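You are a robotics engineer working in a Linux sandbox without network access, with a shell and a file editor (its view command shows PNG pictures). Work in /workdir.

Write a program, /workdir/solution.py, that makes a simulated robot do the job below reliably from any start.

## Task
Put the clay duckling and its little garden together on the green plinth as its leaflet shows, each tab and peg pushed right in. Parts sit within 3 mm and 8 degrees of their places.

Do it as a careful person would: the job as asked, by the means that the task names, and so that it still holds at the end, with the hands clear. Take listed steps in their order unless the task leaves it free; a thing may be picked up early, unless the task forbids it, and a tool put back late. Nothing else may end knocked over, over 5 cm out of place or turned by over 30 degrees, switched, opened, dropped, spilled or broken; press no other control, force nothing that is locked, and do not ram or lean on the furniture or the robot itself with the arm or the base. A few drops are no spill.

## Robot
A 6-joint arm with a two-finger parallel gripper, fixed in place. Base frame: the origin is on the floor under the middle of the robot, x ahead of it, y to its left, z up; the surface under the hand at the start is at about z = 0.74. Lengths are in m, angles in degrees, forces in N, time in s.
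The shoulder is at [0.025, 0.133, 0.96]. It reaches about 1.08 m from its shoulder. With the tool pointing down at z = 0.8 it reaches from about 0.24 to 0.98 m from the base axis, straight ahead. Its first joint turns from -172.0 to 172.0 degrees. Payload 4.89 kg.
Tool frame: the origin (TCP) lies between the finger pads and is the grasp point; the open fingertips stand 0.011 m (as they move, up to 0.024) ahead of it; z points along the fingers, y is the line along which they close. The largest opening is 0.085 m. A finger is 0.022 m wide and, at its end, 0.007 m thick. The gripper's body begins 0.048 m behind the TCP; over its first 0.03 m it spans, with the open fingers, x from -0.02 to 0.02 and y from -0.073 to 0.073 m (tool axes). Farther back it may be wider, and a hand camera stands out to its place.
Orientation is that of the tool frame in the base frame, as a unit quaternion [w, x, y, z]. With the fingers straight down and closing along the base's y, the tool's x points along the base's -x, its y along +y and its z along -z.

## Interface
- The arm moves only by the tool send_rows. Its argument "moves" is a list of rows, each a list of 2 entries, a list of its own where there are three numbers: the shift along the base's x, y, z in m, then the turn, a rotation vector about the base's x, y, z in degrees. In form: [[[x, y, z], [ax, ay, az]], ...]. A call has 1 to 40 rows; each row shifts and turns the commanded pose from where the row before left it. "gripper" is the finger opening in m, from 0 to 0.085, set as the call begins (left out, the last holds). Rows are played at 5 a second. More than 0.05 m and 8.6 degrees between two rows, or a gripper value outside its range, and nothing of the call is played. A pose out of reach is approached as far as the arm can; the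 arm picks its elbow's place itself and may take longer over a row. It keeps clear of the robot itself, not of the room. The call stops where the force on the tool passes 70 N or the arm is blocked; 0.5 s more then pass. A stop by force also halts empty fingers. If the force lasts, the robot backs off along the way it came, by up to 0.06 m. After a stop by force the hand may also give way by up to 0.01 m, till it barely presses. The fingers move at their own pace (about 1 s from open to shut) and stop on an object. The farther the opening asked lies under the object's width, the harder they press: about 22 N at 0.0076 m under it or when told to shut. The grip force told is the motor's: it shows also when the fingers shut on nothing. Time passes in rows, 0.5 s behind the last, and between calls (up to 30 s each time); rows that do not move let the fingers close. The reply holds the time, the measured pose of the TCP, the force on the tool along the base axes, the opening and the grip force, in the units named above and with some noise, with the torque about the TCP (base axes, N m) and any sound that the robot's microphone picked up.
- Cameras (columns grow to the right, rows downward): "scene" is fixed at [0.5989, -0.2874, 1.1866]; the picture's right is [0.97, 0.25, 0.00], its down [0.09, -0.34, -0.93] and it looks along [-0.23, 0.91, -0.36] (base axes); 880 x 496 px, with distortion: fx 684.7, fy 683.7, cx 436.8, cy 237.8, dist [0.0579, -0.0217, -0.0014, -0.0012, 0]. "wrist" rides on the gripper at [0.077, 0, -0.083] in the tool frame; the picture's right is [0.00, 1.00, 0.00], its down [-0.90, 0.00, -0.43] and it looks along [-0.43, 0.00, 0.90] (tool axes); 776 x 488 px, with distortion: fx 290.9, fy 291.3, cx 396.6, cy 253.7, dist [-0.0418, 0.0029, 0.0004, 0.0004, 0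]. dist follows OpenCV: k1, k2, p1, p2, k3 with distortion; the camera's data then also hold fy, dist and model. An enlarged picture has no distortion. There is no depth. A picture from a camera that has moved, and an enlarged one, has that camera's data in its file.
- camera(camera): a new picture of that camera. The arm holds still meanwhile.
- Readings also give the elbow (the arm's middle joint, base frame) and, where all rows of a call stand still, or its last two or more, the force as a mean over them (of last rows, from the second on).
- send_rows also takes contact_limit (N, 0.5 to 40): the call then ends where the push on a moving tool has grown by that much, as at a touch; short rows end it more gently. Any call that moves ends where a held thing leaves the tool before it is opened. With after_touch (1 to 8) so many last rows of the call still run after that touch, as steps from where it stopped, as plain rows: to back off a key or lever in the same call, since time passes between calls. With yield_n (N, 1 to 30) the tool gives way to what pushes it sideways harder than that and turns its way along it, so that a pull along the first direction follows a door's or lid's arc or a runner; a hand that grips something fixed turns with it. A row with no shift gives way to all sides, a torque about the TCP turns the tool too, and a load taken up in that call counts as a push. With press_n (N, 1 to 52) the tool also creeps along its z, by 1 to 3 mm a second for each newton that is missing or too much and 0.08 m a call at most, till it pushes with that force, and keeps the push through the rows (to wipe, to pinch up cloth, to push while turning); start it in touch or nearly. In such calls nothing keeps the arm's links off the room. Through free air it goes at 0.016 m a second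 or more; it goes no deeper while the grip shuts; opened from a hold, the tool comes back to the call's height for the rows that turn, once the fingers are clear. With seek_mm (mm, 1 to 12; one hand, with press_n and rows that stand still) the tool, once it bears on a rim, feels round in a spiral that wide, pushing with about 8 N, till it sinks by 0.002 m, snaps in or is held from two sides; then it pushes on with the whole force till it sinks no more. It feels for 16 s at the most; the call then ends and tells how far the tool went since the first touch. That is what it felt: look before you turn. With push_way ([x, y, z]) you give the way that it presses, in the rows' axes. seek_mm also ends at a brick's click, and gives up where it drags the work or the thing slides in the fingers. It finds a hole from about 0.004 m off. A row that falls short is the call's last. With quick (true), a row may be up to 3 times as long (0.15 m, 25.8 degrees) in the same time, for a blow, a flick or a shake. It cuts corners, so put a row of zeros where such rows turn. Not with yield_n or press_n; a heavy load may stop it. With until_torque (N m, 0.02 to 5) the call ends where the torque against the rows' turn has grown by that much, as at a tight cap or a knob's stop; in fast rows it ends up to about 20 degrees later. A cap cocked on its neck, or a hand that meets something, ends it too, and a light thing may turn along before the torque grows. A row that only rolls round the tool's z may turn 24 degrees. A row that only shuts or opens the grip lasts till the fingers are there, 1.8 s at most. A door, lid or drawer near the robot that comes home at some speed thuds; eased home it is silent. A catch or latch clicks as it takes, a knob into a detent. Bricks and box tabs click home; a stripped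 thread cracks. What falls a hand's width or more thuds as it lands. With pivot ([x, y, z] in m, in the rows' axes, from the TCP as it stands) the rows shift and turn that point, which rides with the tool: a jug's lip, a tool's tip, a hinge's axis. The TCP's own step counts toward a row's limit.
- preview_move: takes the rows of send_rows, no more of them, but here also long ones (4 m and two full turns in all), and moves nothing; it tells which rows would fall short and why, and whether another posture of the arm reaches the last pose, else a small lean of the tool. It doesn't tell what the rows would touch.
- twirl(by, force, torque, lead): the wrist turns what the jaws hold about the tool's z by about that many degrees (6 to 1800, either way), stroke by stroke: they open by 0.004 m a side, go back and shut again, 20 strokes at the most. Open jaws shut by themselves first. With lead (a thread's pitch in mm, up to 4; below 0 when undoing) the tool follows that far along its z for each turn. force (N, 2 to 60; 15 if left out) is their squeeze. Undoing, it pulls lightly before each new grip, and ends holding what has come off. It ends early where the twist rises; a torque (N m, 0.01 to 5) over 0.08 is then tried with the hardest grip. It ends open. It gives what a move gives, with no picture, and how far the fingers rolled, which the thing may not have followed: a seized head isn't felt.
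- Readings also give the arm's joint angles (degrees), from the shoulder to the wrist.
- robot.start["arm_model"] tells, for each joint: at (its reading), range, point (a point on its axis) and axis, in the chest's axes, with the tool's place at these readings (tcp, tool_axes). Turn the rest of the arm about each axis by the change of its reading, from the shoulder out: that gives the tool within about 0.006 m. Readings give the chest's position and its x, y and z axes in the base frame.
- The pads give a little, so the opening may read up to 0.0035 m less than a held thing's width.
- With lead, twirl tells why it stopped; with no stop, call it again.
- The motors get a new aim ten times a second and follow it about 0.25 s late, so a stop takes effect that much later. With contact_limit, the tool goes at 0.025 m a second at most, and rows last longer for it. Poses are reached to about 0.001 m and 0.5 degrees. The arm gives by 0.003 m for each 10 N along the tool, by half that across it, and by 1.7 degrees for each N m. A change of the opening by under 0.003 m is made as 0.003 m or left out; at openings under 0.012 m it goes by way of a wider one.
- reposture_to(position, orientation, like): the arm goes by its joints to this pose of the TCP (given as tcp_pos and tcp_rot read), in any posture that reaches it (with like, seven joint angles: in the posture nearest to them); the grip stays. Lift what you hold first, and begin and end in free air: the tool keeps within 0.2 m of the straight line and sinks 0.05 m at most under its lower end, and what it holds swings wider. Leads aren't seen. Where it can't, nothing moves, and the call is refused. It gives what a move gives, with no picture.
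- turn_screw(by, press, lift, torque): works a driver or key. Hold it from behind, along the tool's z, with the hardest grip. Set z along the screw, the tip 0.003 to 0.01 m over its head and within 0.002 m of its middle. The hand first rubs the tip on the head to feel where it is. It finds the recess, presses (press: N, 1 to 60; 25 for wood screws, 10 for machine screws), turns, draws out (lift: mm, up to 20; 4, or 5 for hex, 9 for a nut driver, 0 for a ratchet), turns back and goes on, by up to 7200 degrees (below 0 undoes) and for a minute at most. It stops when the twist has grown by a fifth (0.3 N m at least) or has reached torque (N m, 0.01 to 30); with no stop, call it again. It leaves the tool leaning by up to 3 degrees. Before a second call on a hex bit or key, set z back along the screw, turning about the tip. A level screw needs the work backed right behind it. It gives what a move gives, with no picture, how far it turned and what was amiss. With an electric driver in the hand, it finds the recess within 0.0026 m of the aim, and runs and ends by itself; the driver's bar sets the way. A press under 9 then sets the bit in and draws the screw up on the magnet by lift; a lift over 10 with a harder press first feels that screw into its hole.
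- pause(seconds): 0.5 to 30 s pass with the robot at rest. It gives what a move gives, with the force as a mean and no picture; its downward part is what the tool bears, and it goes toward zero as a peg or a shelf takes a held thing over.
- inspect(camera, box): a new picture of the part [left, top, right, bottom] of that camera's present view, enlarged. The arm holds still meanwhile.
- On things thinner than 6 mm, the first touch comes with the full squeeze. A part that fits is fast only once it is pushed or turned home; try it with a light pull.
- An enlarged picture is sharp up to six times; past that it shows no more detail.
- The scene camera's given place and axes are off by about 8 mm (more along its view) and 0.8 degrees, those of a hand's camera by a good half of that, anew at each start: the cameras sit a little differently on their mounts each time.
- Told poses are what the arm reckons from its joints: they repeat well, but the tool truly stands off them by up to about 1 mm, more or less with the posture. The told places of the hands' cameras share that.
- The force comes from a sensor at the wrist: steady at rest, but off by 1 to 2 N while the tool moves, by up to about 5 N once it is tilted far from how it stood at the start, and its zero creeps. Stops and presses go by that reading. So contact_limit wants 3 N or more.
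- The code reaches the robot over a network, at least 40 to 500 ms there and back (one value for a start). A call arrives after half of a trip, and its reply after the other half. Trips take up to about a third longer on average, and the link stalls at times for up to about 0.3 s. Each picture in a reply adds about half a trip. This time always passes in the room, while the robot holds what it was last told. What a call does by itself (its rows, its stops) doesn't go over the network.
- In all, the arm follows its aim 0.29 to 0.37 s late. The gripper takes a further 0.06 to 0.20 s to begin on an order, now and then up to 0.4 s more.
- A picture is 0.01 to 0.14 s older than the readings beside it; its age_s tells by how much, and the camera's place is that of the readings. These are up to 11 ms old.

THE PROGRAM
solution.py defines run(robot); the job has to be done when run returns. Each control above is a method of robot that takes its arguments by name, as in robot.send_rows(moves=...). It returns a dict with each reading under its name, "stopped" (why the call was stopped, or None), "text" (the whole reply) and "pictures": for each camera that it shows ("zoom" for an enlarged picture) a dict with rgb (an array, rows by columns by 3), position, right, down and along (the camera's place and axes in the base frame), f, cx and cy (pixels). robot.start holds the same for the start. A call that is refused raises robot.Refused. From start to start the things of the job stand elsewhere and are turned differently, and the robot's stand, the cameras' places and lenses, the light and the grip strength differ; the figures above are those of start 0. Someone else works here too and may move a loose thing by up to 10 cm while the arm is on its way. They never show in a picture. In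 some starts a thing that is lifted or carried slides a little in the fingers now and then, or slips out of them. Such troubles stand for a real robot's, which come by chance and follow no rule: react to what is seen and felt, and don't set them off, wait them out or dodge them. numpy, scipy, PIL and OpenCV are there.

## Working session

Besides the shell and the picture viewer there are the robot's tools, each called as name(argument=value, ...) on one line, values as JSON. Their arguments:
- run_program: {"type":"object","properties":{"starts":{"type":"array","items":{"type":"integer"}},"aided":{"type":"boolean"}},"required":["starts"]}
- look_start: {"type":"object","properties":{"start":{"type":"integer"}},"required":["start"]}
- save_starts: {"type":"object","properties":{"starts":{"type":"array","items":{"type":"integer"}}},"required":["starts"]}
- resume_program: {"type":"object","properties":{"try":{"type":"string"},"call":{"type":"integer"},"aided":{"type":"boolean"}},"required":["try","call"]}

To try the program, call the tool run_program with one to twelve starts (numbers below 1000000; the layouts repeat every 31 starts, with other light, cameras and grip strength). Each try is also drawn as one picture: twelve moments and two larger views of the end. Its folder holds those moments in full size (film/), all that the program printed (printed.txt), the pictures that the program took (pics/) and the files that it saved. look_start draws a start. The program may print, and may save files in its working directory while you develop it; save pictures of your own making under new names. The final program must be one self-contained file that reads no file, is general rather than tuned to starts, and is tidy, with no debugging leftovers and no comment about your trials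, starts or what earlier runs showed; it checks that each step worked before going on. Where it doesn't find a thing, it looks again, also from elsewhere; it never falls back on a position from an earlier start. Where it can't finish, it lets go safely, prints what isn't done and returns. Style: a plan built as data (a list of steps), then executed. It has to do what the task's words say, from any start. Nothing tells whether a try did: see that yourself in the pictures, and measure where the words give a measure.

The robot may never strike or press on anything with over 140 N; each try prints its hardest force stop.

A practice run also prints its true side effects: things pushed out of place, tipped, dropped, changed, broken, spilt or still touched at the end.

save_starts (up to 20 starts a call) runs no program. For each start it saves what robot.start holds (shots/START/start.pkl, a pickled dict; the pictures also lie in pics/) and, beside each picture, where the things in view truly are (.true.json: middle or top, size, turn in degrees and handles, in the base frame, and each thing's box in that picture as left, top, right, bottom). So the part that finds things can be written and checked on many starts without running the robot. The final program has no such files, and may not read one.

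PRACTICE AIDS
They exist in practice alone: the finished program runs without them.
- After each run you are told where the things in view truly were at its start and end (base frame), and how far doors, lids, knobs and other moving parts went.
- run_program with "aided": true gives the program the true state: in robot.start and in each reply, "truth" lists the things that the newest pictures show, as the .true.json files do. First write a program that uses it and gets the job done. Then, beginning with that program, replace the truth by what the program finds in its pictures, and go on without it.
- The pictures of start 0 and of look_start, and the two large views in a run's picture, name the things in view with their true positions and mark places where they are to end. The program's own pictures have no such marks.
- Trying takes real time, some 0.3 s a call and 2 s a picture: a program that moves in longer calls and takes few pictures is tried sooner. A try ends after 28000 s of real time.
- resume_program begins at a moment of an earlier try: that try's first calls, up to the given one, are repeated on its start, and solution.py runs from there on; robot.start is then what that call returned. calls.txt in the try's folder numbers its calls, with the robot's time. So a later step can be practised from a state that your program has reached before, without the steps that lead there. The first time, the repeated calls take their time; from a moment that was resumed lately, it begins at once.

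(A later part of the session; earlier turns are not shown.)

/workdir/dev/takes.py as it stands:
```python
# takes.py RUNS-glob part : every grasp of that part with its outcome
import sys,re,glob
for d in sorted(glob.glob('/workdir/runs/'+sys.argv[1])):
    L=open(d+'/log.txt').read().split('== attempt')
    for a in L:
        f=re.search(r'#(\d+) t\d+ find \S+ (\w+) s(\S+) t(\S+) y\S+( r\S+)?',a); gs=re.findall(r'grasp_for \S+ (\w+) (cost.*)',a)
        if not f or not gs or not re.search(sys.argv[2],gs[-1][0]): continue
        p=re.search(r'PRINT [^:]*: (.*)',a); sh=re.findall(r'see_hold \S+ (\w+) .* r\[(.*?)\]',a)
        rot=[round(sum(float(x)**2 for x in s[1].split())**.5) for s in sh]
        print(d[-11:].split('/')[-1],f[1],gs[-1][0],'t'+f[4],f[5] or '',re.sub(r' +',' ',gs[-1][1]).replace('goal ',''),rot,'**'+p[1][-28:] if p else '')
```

run_program(starts=[19,50,81,1073,1197,143,21,52,26,24,125,1005], aided=true)

```text
start 19: the program ran to its end; ended at 1511 s after 789 calls; force stops 0; side effects: none; picture: runs/030_start19/film.png
truly, at the start (base frame, m): green plinth middle [0.053, -0.7, 0.802], turned -7.0 degrees; duckling foot middle [0.175, -0.607, 0.748], turned 70.0 degrees; duckling foot middle [0.413, -0.858, 0.748], turned 85.0 degrees; clay toadstool middle [0.22, -0.522, 0.762], turned 107.0 degrees; clay tulip middle [0.131, -0.526, 0.747], turned 70.0 degrees; egg ornament middle [0.166, -0.717, 0.76], turned 17.0 degrees; duckling body middle [0.043, -0.827, 0.763], turned 49.0 degrees; duckling wing middle [0.311, -0.559, 0.747], turned 154.0 degrees; duckling wing middle [0.436, -0.683, 0.746], turned -3.0 degrees; duckling tail middle [0.217, -0.86, 0.746], turned -155.0 degrees; bow collar middle [-0.101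, -0.66, 0.745], turned -152.0 degrees; duckling head middle [-0.174, -0.779, 0.758], turned -41.0 degrees; duckling beak middle [0.422, -0.756, 0.745], turned 39.0 degrees; duckling hat middle [-0.173, -0.634, 0.751], turned -169.0 degrees; hat bobble middle [0.16, -0.837, 0.752], turned 126.0 degrees; carousel bunny middle [-0.273, -0.608, 0.786], turned 180.0 degrees
truly, at the end (base frame, m): green plinth middle [0.053, -0.7, 0.802], turned -7.0 degrees; duckling foot middle [0.032, -0.726, 0.762], turned -23.0 degrees; clay toadstool middle [-0.006, -0.723, 0.773], turned 92.0 degrees; clay tulip middle [0.116, -0.665, 0.778], turned -63.0 degrees; egg ornament middle [0.105, -0.736, 0.77], turned -57.0 degrees; duckling body middle [0.055, -0.69, 0.785], turned -7.0 degrees; duckling wing middle [0.087, -0.694, 0.801], turned 83.0 degrees; duckling wing middle [0.023, -0.686, 0.801], turned -97.0 degrees; duckling tail middle [0.058, -0.663, 0.802], turned 173.0 degrees; bow collar middle [0.055, -0.693, 0.813], turned -7.0 degrees; duckling head middle [0.055, -0.69, 0.836], turned -7.0 degrees; duckling beak middle [0.052, -0.715, 0.836], turned -7.0 degrees; duckling hat middle [0.055, -0.69, 0.865], turned -7.0 degrees; hat bobble middle [0.054, -0.691, 0.881], turned 29.0 degrees; slotted drying block middle [0.29, -0.662, 0.75], turned -180.0 degrees

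start 50: the program ran to its end; ended at 1993 s after 982 calls; force stops 0; side effects: none; picture: runs/030_start50/film.png
truly, at the start (base frame, m): green plinth middle [0.053, -0.7, 0.802], turned -7.0 degrees; duckling foot middle [0.175, -0.607, 0.748], turned 70.0 degrees; duckling foot middle [0.413, -0.858, 0.748], turned 85.0 degrees; clay toadstool middle [0.22, -0.522, 0.762], turned 107.0 degrees; clay tulip middle [0.131, -0.526, 0.747], turned 70.0 degrees; egg ornament middle [0.166, -0.717, 0.76], turned 17.0 degrees; duckling body middle [0.043, -0.827, 0.763], turned 49.0 degrees; duckling wing middle [0.311, -0.559, 0.747], turned 154.0 degrees; duckling wing middle [0.436, -0.683, 0.746], turned -3.0 degrees; duckling tail middle [0.216, -0.86, 0.746], turned -155.0 degrees; bow collar middle [-0.102, -0.66, 0.745], turned -152.0 degrees; duckling head middle [-0.175, -0.779, 0.758], turned -41.0 degrees; duckling beak middle [0.422, -0.756, 0.745], turned 39.0 degrees; duckling hat middle [-0.173, -0.633, 0.751], turned -169.0 degrees; hat bobble middle [0.16, -0.837, 0.752], turned 126.0 degrees; carousel bunny middle [-0.273, -0.608, 0.786], turned 180.0 degrees
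truly, at the end (base frame, m): green plinth middle [0.063, -0.611, 0.802], turned -3.0 degrees; duckling foot middle [0.044, -0.639, 0.762], turned -19.0 degrees; duckling foot middle [0.08, -0.641, 0.762], turned 13.0 degrees; clay toadstool middle [0.005, -0.638, 0.773], turned 163.0 degrees; clay tulip middle [0.124, -0.573, 0.778], turned -97.0 degrees; egg ornament middle [0.117, -0.645, 0.77], turned 57.0 degrees; duckling body middle [0.064, -0.601, 0.785], turned -4.0 degrees; duckling wing middle [0.096, -0.604, 0.801], turned 86.0 degrees; duckling wing middle [0.032, -0.598, 0.801], turned -95.0 degrees; duckling tail middle [0.066, -0.574, 0.802], turned 176.0 degrees; bow collar middle [0.064, -0.604, 0.813], turned -3.0 degrees; duckling head middle [0.064, -0.601, 0.836], turned -3.0 degrees; duckling beak middle [0.063, -0.626, 0.836], turned -3.0 degrees; duckling hat middle [0.064, -0.602, 0.865], turned 177.0 degrees; hat bobble middle [0.064, -0.602, 0.881], turned 135.0 degrees; slotted drying block middle [0.29, -0.663, 0.75], turned -180.0 degrees

start 81: the program ran to its end; ended at 1751 s after 857 calls; force stops 0; side effects: none; picture: runs/030_start81/film.png
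truly, at the start (base frame, m): green plinth middle [0.053, -0.7, 0.802], turned -7.0 degrees; duckling foot middle [0.175, -0.607, 0.748], turned 70.0 degrees; duckling foot middle [0.413, -0.858, 0.748], turned 85.0 degrees; clay toadstool middle [0.22, -0.522, 0.762], turned 107.0 degrees; clay tulip middle [0.131, -0.526, 0.747], turned 70.0 degrees; egg ornament middle [0.166, -0.717, 0.76], turned 17.0 degrees; duckling body middle [0.043, -0.827, 0.763], turned 49.0 degrees; duckling wing middle [0.311, -0.559, 0.747], turned 154.0 degrees; duckling wing middle [0.436, -0.683, 0.746], turned -3.0 degrees; duckling tail middle [0.217, -0.86, 0.746], turned -155.0 degrees; bow collar middle [-0.101, -0.66, 0.745], turned -152.0 degrees; duckling head middle [-0.174, -0.779, 0.758], turned -41.0 degrees; duckling beak middle [0.422, -0.756, 0.745], turned 39.0 degrees; duckling hat middle [-0.173, -0.634, 0.751], turned -169.0 degrees; hat bobble middle [0.16, -0.837, 0.752], turned 126.0 degrees
truly, at the end (base frame, m): green plinth middle [0.053, -0.7, 0.802], turned -7.0 degrees; duckling foot middle [0.032, -0.726, 0.762], turned -23.0 degrees; duckling foot middle [0.068, -0.731, 0.762], turned 9.0 degrees; clay toadstool middle [-0.006, -0.723, 0.773], turned 77.0 degrees; clay tulip middle [0.116, -0.666, 0.778], turned -161.0 degrees; egg ornament middle [0.105, -0.737, 0.77], turned -119.0 degrees; duckling body middle [0.055, -0.691, 0.785], turned -7.0 degrees; duckling wing middle [0.087, -0.695, 0.801], turned 83.0 degrees; duckling wing middle [0.023, -0.686, 0.801], turned -98.0 degrees; duckling tail middle [0.058, -0.663, 0.802], turned 173.0 degrees; bow collar middle [0.054, -0.693, 0.813], turned -7.0 degrees; duckling head middle [0.055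, -0.69, 0.836], turned -7.0 degrees; duckling beak middle [0.052, -0.715, 0.836], turned -7.0 degrees; duckling hat middle [0.054, -0.69, 0.865], turned 173.0 degrees; hat bobble middle [0.054, -0.69, 0.881], turned -107.0 degrees; slotted drying block middle [0.29, -0.663, 0.75], turned -180.0 degrees
solution.py:733: RuntimeWarning: invalid value encountered in scalar divide
  return middles[k] + cut.sum(0) / max(len(cut), 1) * min(len(cut) / border.sum() / 0.39, 1) ** 4
solution.py:773: RuntimeWarning: invalid value encountered in cast
  column, row = np.clip(pixels + 0.5, 0, 2 * Patch.HALF).astype(np.int16).swapaxes(0, 1)
  r = _umath_linalg.det(a, signature=signature)

start 1073: the program ran to its end; ended at 1542 s after 718 calls; force stops 0; side effects: none; picture: runs/030_start1073/film.png
truly, at the start (base frame, m): green plinth middle [0.053, -0.7, 0.802], turned -7.0 degrees; duckling foot middle [0.175, -0.607, 0.748], turned 70.0 degrees; duckling foot middle [0.413, -0.858, 0.748], turned 85.0 degrees; clay toadstool middle [0.22, -0.522, 0.762], turned 107.0 degrees; clay tulip middle [0.131, -0.526, 0.747], turned 70.0 degrees; egg ornament middle [0.166, -0.717, 0.76], turned 17.0 degrees; duckling body middle [0.043, -0.827, 0.763], turned 49.0 degrees; duckling wing middle [0.311, -0.559, 0.747], turned 154.0 degrees; duckling wing middle [0.436, -0.683, 0.746], turned -3.0 degrees; duckling tail middle [0.216, -0.86, 0.746], turned -155.0 degrees; bow collar middle [-0.102, -0.66, 0.745], turned -152.0 degrees; duckling head middle [-0.175, -0.779, 0.758], turned -41.0 degrees; duckling beak middle [0.422, -0.756, 0.745], turned 39.0 degrees; duckling hat middle [-0.173, -0.633, 0.751], turned -169.0 degrees; hat bobble middle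 [0.16, -0.837, 0.752], turned 126.0 degrees; carousel turtle middle [-0.276, -0.662, 0.786], turned 180.0 degrees
truly, at the end (base frame, m): green plinth middle [0.054, -0.699, 0.802], turned -7.0 degrees; duckling foot middle [0.032, -0.726, 0.762], turned -23.0 degrees; duckling foot middle [0.067, -0.73, 0.762], turned 9.0 degrees; clay toadstool middle [-0.006, -0.722, 0.773], turned 96.0 degrees; clay tulip middle [0.116, -0.665, 0.778], turned -164.0 degrees; egg ornament middle [0.105, -0.737, 0.77], turned 160.0 degrees; duckling body middle [0.055, -0.69, 0.785], turned -7.0 degrees; duckling wing middle [0.087, -0.694, 0.801], turned 83.0 degrees; duckling wing middle [0.023, -0.686, 0.801], turned -98.0 degrees; duckling tail middle [0.058, -0.662, 0.802], turned 173.0 degrees; bow collar middle [0.054, -0.692, 0.813], turned -7.0 degrees; duckling head middle [0.055, -0.689, 0.836], turned -7.0 degrees; duckling beak middle [0.052, -0.714, 0.836], turned -7.0 degrees; duckling hat middle [0.055, -0.69, 0.865], turned -8.0 degrees; hat bobble middle [0.055, -0.69, 0.881], turned -19.0 degrees; slotted drying block middle [0.29, -0.663, 0.75], turned -180.0 degrees

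start 1197: the program ran to its end; ended at 1618 s after 749 calls; force stops 0; side effects: none; picture: runs/030_start1197/film.png
truly, at the start (base frame, m): green plinth middle [0.053, -0.7, 0.802], turned -7.0 degrees; duckling foot middle [0.175, -0.607, 0.748], turned 70.0 degrees; duckling foot middle [0.413, -0.858, 0.748], turned 85.0 degrees; clay toadstool middle [0.22, -0.522, 0.762], turned 107.0 degrees; clay tulip middle [0.131, -0.526, 0.747], turned 70.0 degrees; egg ornament middle [0.166, -0.717, 0.76], turned 17.0 degrees; duckling body middle [0.043, -0.827, 0.763], turned 49.0 degrees; duckling wing middle [0.311, -0.559, 0.747], turned 154.0 degrees; duckling wing middle [0.436, -0.683, 0.746], turned -3.0 degrees; duckling tail middle [0.216, -0.86, 0.746], turned -155.0 degrees; bow collar middle [-0.102, -0.66, 0.745], turned -152.0 degrees; duckling head middle [-0.175, -0.779, 0.758], turned -41.0 degrees; duckling beak middle [0.422, -0.756, 0.745], turned 39.0 degrees; duckling hat middle [-0.173, -0.633, 0.751], turned -169.0 degrees; hat bobble middle [0.16, -0.837, 0.752], turned 126.0 degrees; carousel turtle middle [-0.276, -0.662, 0.786], turned 180.0 degrees
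truly, at the end (base frame, m): green plinth middle [0.053, -0.7, 0.802], turned -7.0 degrees; duckling foot middle [0.032, -0.727, 0.762], turned -23.0 degrees; duckling foot middle [0.067, -0.731, 0.762], turned 9.0 degrees; clay toadstool middle [-0.006, -0.723, 0.773], turned -49.0 degrees; clay tulip middle [0.115, -0.666, 0.778], turned -122.0 degrees; egg ornament middle [0.105, -0.737, 0.77], turned 82.0 degrees; duckling body middle [0.055, -0.691, 0.785], turned -7.0 degrees; duckling wing middle [0.087, -0.694, 0.801], turned 83.0 degrees; duckling wing middle [0.022, -0.687, 0.801], turned -97.0 degrees; duckling tail middle [0.057, -0.663, 0.802], turned 173.0 degrees; bow collar middle [0.054, -0.693, 0.813], turned -7.0 degrees; duckling head middle [0.054, -0.69, 0.836], turned -7.0 degrees; duckling beak middle [0.051, -0.715, 0.836], turned -7.0 degrees; duckling hat middle [0.054, -0.69, 0.865], turned 173.0 degrees; hat bobble middle [0.054, -0.69, 0.881], turned -165.0 degrees; slotted drying block middle [0.29, -0.663, 0.75], turned -180.0 degrees

start 143: the program ran to its end; ended at 1290 s after 675 calls; force stops 0; side effects: none; picture: runs/030_start143/film.png
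truly, at the start (base frame, m): green plinth middle [0.053, -0.7, 0.802], turned -7.0 degrees; duckling foot middle [0.175, -0.607, 0.748], turned 70.0 degrees; duckling foot middle [0.413, -0.858, 0.748], turned 85.0 degrees; clay toadstool middle [0.22, -0.522, 0.762], turned 107.0 degrees; clay tulip middle [0.131, -0.526, 0.747], turned 70.0 degrees; egg ornament middle [0.166, -0.717, 0.76], turned 17.0 degrees; duckling body middle [0.043, -0.827, 0.763], turned 49.0 degrees; duckling wing middle [0.311, -0.559, 0.747], turned 154.0 degrees; duckling wing middle [0.436, -0.683, 0.746], turned -3.0 degrees; duckling tail middle [0.217, -0.86, 0.746], turned -155.0 degrees; bow collar middle [-0.101, -0.66, 0.745], turned -152.0 degrees; duckling head middle [-0.174, -0.779, 0.758], turned -41.0 degrees; duckling beak middle [0.422, -0.756, 0.745], turned 39.0 degrees; duckling hat middle [-0.173, -0.634, 0.751], turned -169.0 degrees; hat bobble middle [0.16, -0.837, 0.752], turned 126.0 degrees; slotted drying block middle [0.29, -0.662, 0.75], turned -180.0 degrees
truly, at the end (base frame, m): green plinth middle [0.053, -0.7, 0.802], turned -7.0 degrees; duckling foot middle [0.032, -0.726, 0.762], turned -23.0 degrees; duckling foot middle [0.067, -0.73, 0.762], turned 8.0 degrees; clay toadstool middle [-0.006, -0.723, 0.773], turned -50.0 degrees; clay tulip middle [0.116, -0.666, 0.778], turned -135.0 degrees; egg ornament middle [0.105, -0.736, 0.77], turned -109.0 degrees; duckling body middle [0.055, -0.69, 0.785], turned -7.0 degrees; duckling wing middle [0.087, -0.695, 0.801], turned 83.0 degrees; duckling wing middle [0.023, -0.686, 0.801], turned -98.0 degrees; duckling tail middle [0.058, -0.663, 0.802], turned 173.0 degrees; bow collar middle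 [0.054, -0.693, 0.813], turned -7.0 degrees; duckling head middle [0.054, -0.69, 0.836], turned -7.0 degrees; duckling beak middle [0.051, -0.715, 0.836], turned -6.0 degrees; duckling hat middle [0.054, -0.69, 0.865], turned 173.0 degrees; hat bobble middle [0.054, -0.69, 0.881], turned 139.0 degrees; slotted drying block middle [0.29, -0.663, 0.75], turned -180.0 degrees

start 21: the program ran to its end; ended at 1365 s after 735 calls; force stops 0; side effects: none; picture: runs/030_start21/film.png
truly, at the start (base frame, m): green plinth middle [0.711, 0.182, 0.802], turned -90.0 degrees; duckling foot middle [0.543, 0.056, 0.748], turned -127.0 degrees; duckling foot middle [0.57, 0.135, 0.748], turned -166.0 degrees; clay toadstool middle [0.785, 0.346, 0.762], turned 85.0 degrees; clay tulip middle [0.946, 0.503, 0.747], turned -95.0 degrees; egg ornament middle [0.512, 0.295, 0.76], turned -154.0 degrees; duckling body middle [0.784, -0.04, 0.763], turned -179.0 degrees; duckling wing middle [0.594, 0.554, 0.747], turned 108.0 degrees; duckling wing middle [0.701, 0.032, 0.746], turned -99.0 degrees; duckling tail middle [0.85, 0.543, 0.746], turned -82.0 degrees; bow collar middle [0.566, 0.224, 0.745], turned 145.0 degrees; duckling head middle [0.817, 0.096, 0.758], turned 160.0 degrees; duckling beak middle [0.629, 0.023, 0.745], turned -107.0 degrees; duckling hat middle [0.629, -0.048, 0.751], turned 6.0 degrees; hat bobble middle [0.799, 0.158, 0.752], turned -160.0 degrees
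truly, at the end (base frame, m): green plinth middle [0.711, 0.182, 0.802], turned -90.0 degrees; duckling foot middle [0.682, 0.199, 0.762], turned -106.0 degrees; duckling foot middle [0.682, 0.164, 0.762], turned -74.0 degrees; clay toadstool middle [0.681, 0.238, 0.773], turned -145.0 degrees; clay tulip middle [0.753, 0.123, 0.778], turned -88.0 degrees; egg ornament middle [0.681, 0.126, 0.77], turned 115.0 degrees; duckling body middle [0.721, 0.181, 0.785], turned -90.0 degrees; duckling wing middle [0.721, 0.214, 0.801], turned 179.0 degrees; duckling wing middle [0.72, 0.149, 0.801], turned 0.0 degrees; duckling tail middle [0.748, 0.181, 0.802], turned -90.0 degrees; bow collar middle [0.719, 0.181, 0.813], turned -90.0 degrees; duckling head middle [0.721, 0.181, 0.836], turned -90.0 degrees; duckling beak middle [0.696, 0.182, 0.836], turned -90.0 degrees; duckling hat middle [0.721, 0.181, 0.865], turned -90.0 degrees; hat bobble middle [0.721, 0.181, 0.88], turned 92.0 degrees; slotted drying block middle [0.662, 0.39, 0.75], turned -90.0 degrees

start 52: the program ran to its end; ended at 1518 s after 808 calls; force stops 0; side effects: none; picture: runs/030_start52/film.png
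truly, at the start (base frame, m): green plinth middle [0.711, 0.182, 0.802], turned -90.0 degrees; duckling foot middle [0.543, 0.056, 0.748], turned -127.0 degrees; duckling foot middle [0.57, 0.135, 0.748], turned -166.0 degrees; clay toadstool middle [0.785, 0.346, 0.762], turned 85.0 degrees; clay tulip middle [0.946, 0.503, 0.747], turned -95.0 degrees; egg ornament middle [0.512, 0.295, 0.76], turned -154.0 degrees; duckling body middle [0.784, -0.04, 0.763], turned -179.0 degrees; duckling wing middle [0.594, 0.554, 0.747], turned 108.0 degrees; duckling wing middle [0.701, 0.032, 0.746], turned -99.0 degrees; duckling tail middle [0.85, 0.543, 0.746], turned -82.0 degrees; bow collar middle [0.566, 0.224, 0.745], turned 145.0 degrees; duckling head middle [0.817, 0.096, 0.758], turned 160.0 degrees; duckling beak middle [0.629, 0.023, 0.745], turned -107.0 degrees; duckling hat middle [0.629, -0.048, 0.751], turned 6.0 degrees; hat bobble middle [0.799, 0.158, 0.752], turned -160.0 degrees; slotted drying block middle [0.662, 0.39, 0.75], turned -90.0 degrees
truly, at the end (base frame, m): green plinth middle [0.711, 0.182, 0.802], turned -90.0 degrees; duckling foot middle [0.682, 0.199, 0.762], turned -106.0 degrees; duckling foot middle [0.682, 0.164, 0.762], turned -74.0 degrees; clay toadstool middle [0.681, 0.237, 0.773], turned 35.0 degrees; clay tulip middle [0.753, 0.124, 0.778], turned -112.0 degrees; egg ornament middle [0.68, 0.125, 0.77], turned 20.0 degrees; duckling body middle [0.72, 0.181, 0.785], turned -90.0 degrees; duckling wing middle [0.721, 0.214, 0.801], turned -1.0 degrees; duckling wing middle [0.72, 0.149, 0.801], turned 0.0 degrees; duckling tail middle [0.748, 0.182, 0.802], turned -90.0 degrees; bow collar middle [0.718, 0.181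, 0.813], turned -90.0 degrees; duckling head middle [0.721, 0.182, 0.836], turned -90.0 degrees; duckling beak middle [0.696, 0.182, 0.836], turned -90.0 degrees; duckling hat middle [0.721, 0.182, 0.865], turned -90.0 degrees; hat bobble middle [0.721, 0.182, 0.88], turned -135.0 degrees; slotted drying block middle [0.662, 0.39, 0.75], turned -90.0 degrees

start 26: the program ran to its end; ended at 2632 s after 1112 calls; force stops 0; side effects: none; picture: runs/030_start26/film.png
truly, at the start (base frame, m): green plinth middle [0.473, 0.599, 0.802], turned -47.0 degrees; duckling foot middle [0.252, 0.844, 0.748], turned -118.0 degrees; duckling foot middle [0.328, 0.415, 0.748], turned 29.0 degrees; clay toadstool middle [0.208, 0.559, 0.762], turned -85.0 degrees; clay tulip middle [0.512, 0.717, 0.747], turned 134.0 degrees; egg ornament middle [0.349, 0.576, 0.76], turned -159.0 degrees; duckling body middle [0.623, 0.526, 0.763], turned -55.0 degrees; duckling wing middle [0.466, 0.799, 0.746], turned 47.0 degrees; duckling wing middle [0.586, 0.658, 0.746], turned 78.0 degrees; duckling tail middle [0.446, 0.364, 0.746], turned 150.0 degrees; bow collar middle [0.735, 0.459, 0.745], turned -94.0 degrees; duckling head middle [0.669, 0.59, 0.758], turned -124.0 degrees; duckling beak middle [0.463, 0.468, 0.745], turned 26.0 degrees; duckling hat middle [0.545, 0.48, 0.751], turned 14.0 degrees; hat bobble middle [0.4, 0.477, 0.752], turned -36.0 degrees; slotted drying block middle [0.298, 0.709, 0.75], turned -45.0 degrees
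truly, at the end (base frame, m): green plinth middle [0.473, 0.599, 0.802], turned -47.0 degrees; duckling foot middle [0.464, 0.567, 0.762], turned -31.0 degrees; duckling foot middle [0.44, 0.593, 0.762], turned -64.0 degrees; clay toadstool middle [0.413, 0.62, 0.773], turned 134.0 degrees; clay tulip middle [0.543, 0.585, 0.778], turned 164.0 degrees; egg ornament middle [0.489, 0.538, 0.77], turned 93.0 degrees; duckling body middle [0.48, 0.606, 0.785], turned -49.0 degrees; duckling wing middle [0.501, 0.581, 0.801], turned 41.0 degrees; duckling wing middle [0.638, 0.684, 0.757], turned 133.0 degrees; duckling tail middle [0.501, 0.624, 0.802], turned 131.0 degrees; bow collar middle [0.735, 0.459, 0.745], turned -94.0 degrees; duckling head middle [0.669, 0.59, 0.758], turned -124.0 degrees; duckling beak middle [0.463, 0.468, 0.745], turned 26.0 degrees; duckling hat middle [0.545, 0.48, 0.751], turned 14.0 degrees; hat bobble middle [0.4, 0.477, 0.752], turned -36.0 degrees; slotted drying block middle [0.298, 0.709, 0.75], turned -45.0 degrees

start 24: the program ran to its end; ended at 2306 s after 926 calls; force stops 0; side effects: none; picture: runs/030_start24/film.png
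truly, at the start (base frame, m): green plinth middle [0.586, 0.582, 0.802], turned -52.0 degrees; duckling foot middle [0.295, 0.785, 0.748], turned -120.0 degrees; duckling foot middle [0.395, 0.841, 0.748], turned -120.0 degrees; clay toadstool middle [0.501, 0.775, 0.762], turned 153.0 degrees; clay tulip middle [0.633, 0.714, 0.747], turned 179.0 degrees; egg ornament middle [0.449, 0.535, 0.76], turned -45.0 degrees; duckling body middle [0.582, 0.415, 0.763], turned 59.0 degrees; duckling wing middle [0.437, 0.899, 0.746], turned -88.0 degrees; duckling wing middle [0.307, 0.624, 0.746], turned 83.0 degrees; duckling tail middle [0.72, 0.537, 0.746], turned -35.0 degrees; bow collar middle [0.397, 0.605, 0.745], turned -120.0 degrees; duckling head middle [0.722, 0.671, 0.758], turned -126.0 degrees; duckling beak middle [0.829, 0.482, 0.745], turned -180.0 degrees; duckling hat middle [0.762, 0.442, 0.751], turned 86.0 degrees; hat bobble middle [0.499, 0.916, 0.752], turned 57.0 degrees; slotted drying block middle [0.44, 0.709, 0.75], turned -45.0 degrees
truly, at the end (base frame, m): green plinth middle [0.586, 0.582, 0.802], turned -52.0 degrees; duckling foot middle [0.574, 0.551, 0.762], turned -36.0 degrees; duckling foot middle [0.553, 0.579, 0.762], turned -68.0 degrees; clay toadstool middle [0.528, 0.608, 0.773], turned -41.0 degrees; clay tulip middle [0.654, 0.562, 0.778], turned 167.0 degrees; egg ornament middle [0.596, 0.519, 0.77], turned -171.0 degrees; duckling body middle [0.594, 0.588, 0.785], turned -50.0 degrees; duckling wing middle [0.5, 0.989, 0.747], turned -8.0 degrees; duckling wing middle [0.614, 0.563, 0.801], turned 40.0 degrees; duckling tail middle [0.615, 0.606, 0.802], turned 130.0 degrees; bow collar middle [0.397, 0.605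, 0.745], turned -120.0 degrees; duckling head middle [0.722, 0.671, 0.758], turned -126.0 degrees; duckling beak middle [0.829, 0.482, 0.745], turned -180.0 degrees; duckling hat middle [0.762, 0.442, 0.751], turned 86.0 degrees; hat bobble middle [0.462, 0.417, 0.749], turned 61.0 degrees; carousel bunny middle [0.8, 0.272, 0.786], turned -45.0 degrees

start 125: the program ran to its end; ended at 2297 s after 982 calls; force stops 0; side effects: none; picture: runs/030_start125/film.png
truly, at the start (base frame, m): green plinth middle [0.453, -0.554, 0.802], turned -136.0 degrees; duckling foot middle [0.543, -0.453, 0.748], turned -61.0 degrees; duckling foot middle [0.301, -0.431, 0.748], turned -35.0 degrees; clay toadstool middle [0.78, -0.313, 0.762], turned -23.0 degrees; clay tulip middle [0.415, -0.382, 0.747], turned -38.0 degrees; egg ornament middle [0.849, -0.433, 0.76], turned 83.0 degrees; duckling body middle [0.605, -0.576, 0.763], turned 134.0 degrees; duckling wing middle [0.659, -0.209, 0.746], turned -144.0 degrees; duckling wing middle [0.479, -0.27, 0.746], turned -100.0 degrees; duckling tail middle [0.348, -0.451, 0.746], turned 142.0 degrees; bow collar middle [0.484, -0.704, 0.745], turned -36.0 degrees; duckling head middle [0.415, -0.755, 0.758], turned 147.0 degrees; duckling beak middle [0.849, -0.511, 0.745], turned 89.0 degrees; duckling hat middle [0.317, -0.612, 0.751], turned 149.0 degrees; hat bobble middle [0.67, -0.599, 0.752], turned 23.0 degrees
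truly, at the end (base frame, m): green plinth middle [0.453, -0.554, 0.802], turned -136.0 degrees; duckling foot middle [0.42, -0.546, 0.762], turned -120.0 degrees; duckling foot middle [0.446, -0.521, 0.762], turned -152.0 degrees; clay toadstool middle [0.473, -0.493, 0.773], turned 145.0 degrees; clay tulip middle [0.441, -0.625, 0.778], turned 156.0 degrees; egg ornament middle [0.392, -0.572, 0.77], turned 39.0 degrees; duckling body middle [0.46, -0.562, 0.785], turned -137.0 degrees; duckling wing middle [0.484, -0.539, 0.801], turned 134.0 degrees; duckling wing middle [0.437, -0.584, 0.801], turned 133.0 degrees; duckling tail middle [0.479, -0.582, 0.802], turned 43.0 degrees; bow collar middle [0.458, -0.56, 0.813], turned -137.0 degrees; duckling head middle [0.46, -0.561, 0.836], turned -137.0 degrees; duckling beak middle [0.443, -0.543, 0.836], turned -137.0 degrees; duckling hat middle [0.46, -0.561, 0.865], turned -136.0 degrees; hat bobble middle [0.46, -0.562, 0.881], turned 119.0 degrees; slotted drying block middle [0.638, -0.369, 0.75], turned -135.0 degrees

start 1005: the program ran to its end; ended at 1952 s after 845 calls; force stops 0; side effects: none; picture: runs/030_start1005/film.png
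truly, at the start (base frame, m): green plinth middle [0.455, -0.376, 0.802], turned 86.0 degrees; duckling foot middle [0.725, -0.335, 0.749], turned -149.0 degrees; duckling foot middle [0.513, -0.191, 0.748], turned 66.0 degrees; clay toadstool middle [0.907, -0.388, 0.762], turned 135.0 degrees; clay tulip middle [0.697, -0.478, 0.747], turned -149.0 degrees; egg ornament middle [0.589, -0.432, 0.76], turned 45.0 degrees; duckling body middle [0.509, -0.529, 0.763], turned 14.0 degrees; duckling wing middle [0.659, -0.127, 0.747], turned -96.0 degrees; duckling wing middle [0.798, -0.236, 0.746], turned -14.0 degrees; duckling tail middle [0.568, -0.195, 0.746], turned 64.0 degrees; bow collar middle [0.473, -0.672, 0.745], turned 5.0 degrees; duckling head middle [0.624, -0.487, 0.758], turned 105.0 degrees; duckling beak middle [0.758, -0.155, 0.745], turned 61.0 degrees; duckling hat middle [0.353, -0.571, 0.751], turned 57.0 degrees; hat bobble middle [0.601, -0.607, 0.752], turned -38.0 degrees; slotted drying block middle [0.673, -0.263, 0.75], turned -135.0 degrees
truly, at the end (base frame, m): green plinth middle [0.455, -0.376, 0.802], turned 86.0 degrees; duckling foot middle [0.485, -0.36, 0.762], turned 102.0 degrees; duckling foot middle [0.483, -0.396, 0.762], turned 70.0 degrees; clay toadstool middle [0.481, -0.434, 0.773], turned 120.0 degrees; clay tulip middle [0.417, -0.315, 0.778], turned -85.0 degrees; egg ornament middle [0.489, -0.322, 0.77], turned -138.0 degrees; duckling body middle [0.445, -0.375, 0.785], turned 86.0 degrees; duckling wing middle [0.448, -0.342, 0.801], turned 176.0 degrees; duckling wing middle [0.443, -0.407, 0.801], turned -4.0 degrees; duckling tail middle [0.418, -0.373, 0.802], turned -94.0 degrees; bow collar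 middle [0.448, -0.375, 0.813], turned 86.0 degrees; duckling head middle [0.445, -0.375, 0.836], turned 86.0 degrees; duckling beak middle [0.47, -0.377, 0.836], turned 86.0 degrees; duckling hat middle [0.445, -0.375, 0.865], turned -94.0 degrees; hat bobble middle [0.445, -0.375, 0.881], turned -128.0 degrees; slotted drying block middle [0.673, -0.263, 0.75], turned -135.0 degrees
```

```bash
cd /workdir; for s in 19 50 81 1073 1197 143 21 52 26 24 125 1005; do echo "== $s: $(grep PRINT runs/030_start$s/log.txt | cut -c7-100 | sed 's/the arm was stopped (stopped in row [0-9]*: //' | uniq -c | sed 's/^ *//' | tr '\n' '|')"; done; python3 dev/takes.py '030_start26' wing | cut -c12-170; python3 dev/takes.py '030_start24' 'wing|bobble' | cut -c12-170; sed -n 715,735p solution.py
```

```text
== 19: 1 egg: the egg is not where it was|1 egg: no egg is to be seen|3 left wing: the fingers missed the wing|1 The duckling and its garden are built.|
== 50: 1 left foot: the plinth is not where it was|1 left wing: the wing cannot be set in as it is held|1 left wing: the wing has turned in the fingers|1 left wing: the wing cannot be set in as it is held|1 left wing: the fingers missed the wing|1 left wing: the wing cannot be set in as it is held|2 left wing: the fingers missed the wing|2 left wing: the wing has turned in the fingers|1 hat: the hat cannot be set in as it is held|1 The duckling and its garden are built.|
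== 81: 1 left foot: the plinth is not to be seen|1 left foot: SVD did not converge|1 tulip: the tulip has turned in the fingers|9 left wing: the fingers missed the wing|1 The duckling and its garden are built.|
== 1073: 1 toadstool: the toadstool does not sit right|1 tulip: the tulip has turned in the fingers|2 left wing: the fingers missed the wing|1 The duckling and its garden are built.|
== 1197: 1 left foot: the plinth is not to be seen|1 toadstool: the toadstool is not where it was|1 toadstool: no toadstool is to be seen|3 left wing: the fingers missed the wing|1 The duckling and its garden are built.|
== 143: 1 The duckling and its garden are built.|
== 21: 1 left wing: the fingers missed the wing|1 The duckling and its garden are built.|
== 52: 1 left wing: the fingers missed the wing|1 left wing: the held thing left the tool)|1 left wing: the fingers missed the wing|1 The duckling and its garden are built.|
== 26: 1 tulip: the arm was blocked)|1 right wing: the held thing left the tool)|1 right wing: the fingers missed the wing|29 left wing: no wing is to be seen|1 Not done: left wing, collar, head, beak, hat, bobble.|
== 24: 1 left foot: the held thing left the tool)|1 right foot: no foot is to be seen|1 right foot: the fingers missed the foot|2 right foot: no foot is to be seen|1 right foot: the held thing left the tool)|1 right wing: the wing has turned in the fingers|1 left wing: the held thing left the tool)|28 left wing: the wing cannot be gripped|1 Not done: left wing, collar, head, beak, hat, bobble.|
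== 125: 1 right wing: the fingers missed the wing|1 right wing: the held thing left the tool)|1 right wing: the fingers missed the wing|1 right wing: the wing has turned in the fingers|2 right wing: the fingers missed the wing|1 right wing: the wing has turned in the fingers|1 right wing: the wing cannot be set in as it is held|4 left wing: the fingers missed the wing|1 The duckling and its garden are built.|
== 1005: 2 right foot: the fingers missed the foot|1 right wing: the held thing left the tool)|1 right wing: the fingers missed the wing|1 The duckling and its garden are built.|
 368 wing t83.3  r17 cost 17.3/5.6 w22.3 lean 2>21 z0.756 t102 y[-0.97 0.26 0. ] [0] **he held thing left the tool)
 399 wing t83.4  r17 cost 18.1/6.4 w43.8 lean 15>13 z0.761 t102 y[-0.39 0.01 0.92] [] **the fingers missed the wing
 414 wing t83.4  r17 cost 19.6/7.2 w44.9 lean 0>22 z0.761 t102 y[ 0.29 0.03 -0.96] [2] 
 445 wing t101.8  r5 cost 5.8/5.2 w22.5 lean 60>17 z0.790 t59 y[ 1. -0.09 0.04] [0, 2, 1] 
 673 wing t83.0  r17 cost 16.7/5.8 w22.3 lean 3>21 z0.756 t102 y[ 0.97 -0.26 0. ] [2] 
 701 wing t83.2  r17 cost 21.5/7.9 w9.9 lean 0>22 z0.756 t102 y[ 0.96 -0.3 0. ] [0] **ng has turned in the fingers
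 728 wing t102.1  r6 cost 5.8/4.7 w22.5 lean 60>17 z0.791 t59 y[ 0.99 -0.09 0.04] [1, 1, 0, 2] 
 768 wing t83.0  r17 cost 23.0/5.8 w45.8 lean 30>30 z0.747 t83 y[ 0.09 -0.15 0.98] [] **he held thing left the tool)
 795 bobble t96.3  r-11 cost 11.4/0.2 w17.1 lean 30>30 z0.740 t1 y[0.92 0.38 0. ] [3] 
            return self.dark
        return np.where(self.seen, likeness(self.hue, PAINT_NAMES.index(paint)), 0.5).astype(np.float32)

    def place(self, points):
        return (self.view.project(points) - self.origin) * self.zoom

    def blot(self, paint):
        """The middle of the nearest area of that paint; if that is cut off, it is taken to go on beyond the cut."""
        mask = cv2.morphologyEx(np.uint8(painted(self.hue, paint) & self.seen), cv2.MORPH_OPEN, np.ones((7, 7)))
        count, labels, stats, middles = cv2.connectedComponentsWithStats(mask)
        good = [k for k in range(1, count) if stats[k, 4] * self.SCALE ** 2 > 30 * MM ** 2]
        if not good:
            return None
        rows, columns = np.nonzero(np.isin(labels, good))
        nearest = np.hypot(rows - self.HALF, columns - self.HALF).argmin()
        k = labels[rows[nearest], columns[nearest]]
        border = (cv2.dilate(np.uint8(labels == k), np.ones((7, 7))) > 0) & (labels != k)
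        cut = np.argwhere(border & ~self.seen)[:, ::-1] - middles[k]
        return middles[k] + cut.sum(0) / max(len(cut), 1) * min(len(cut) / border.sum() / 0.39, 1) ** 4
```

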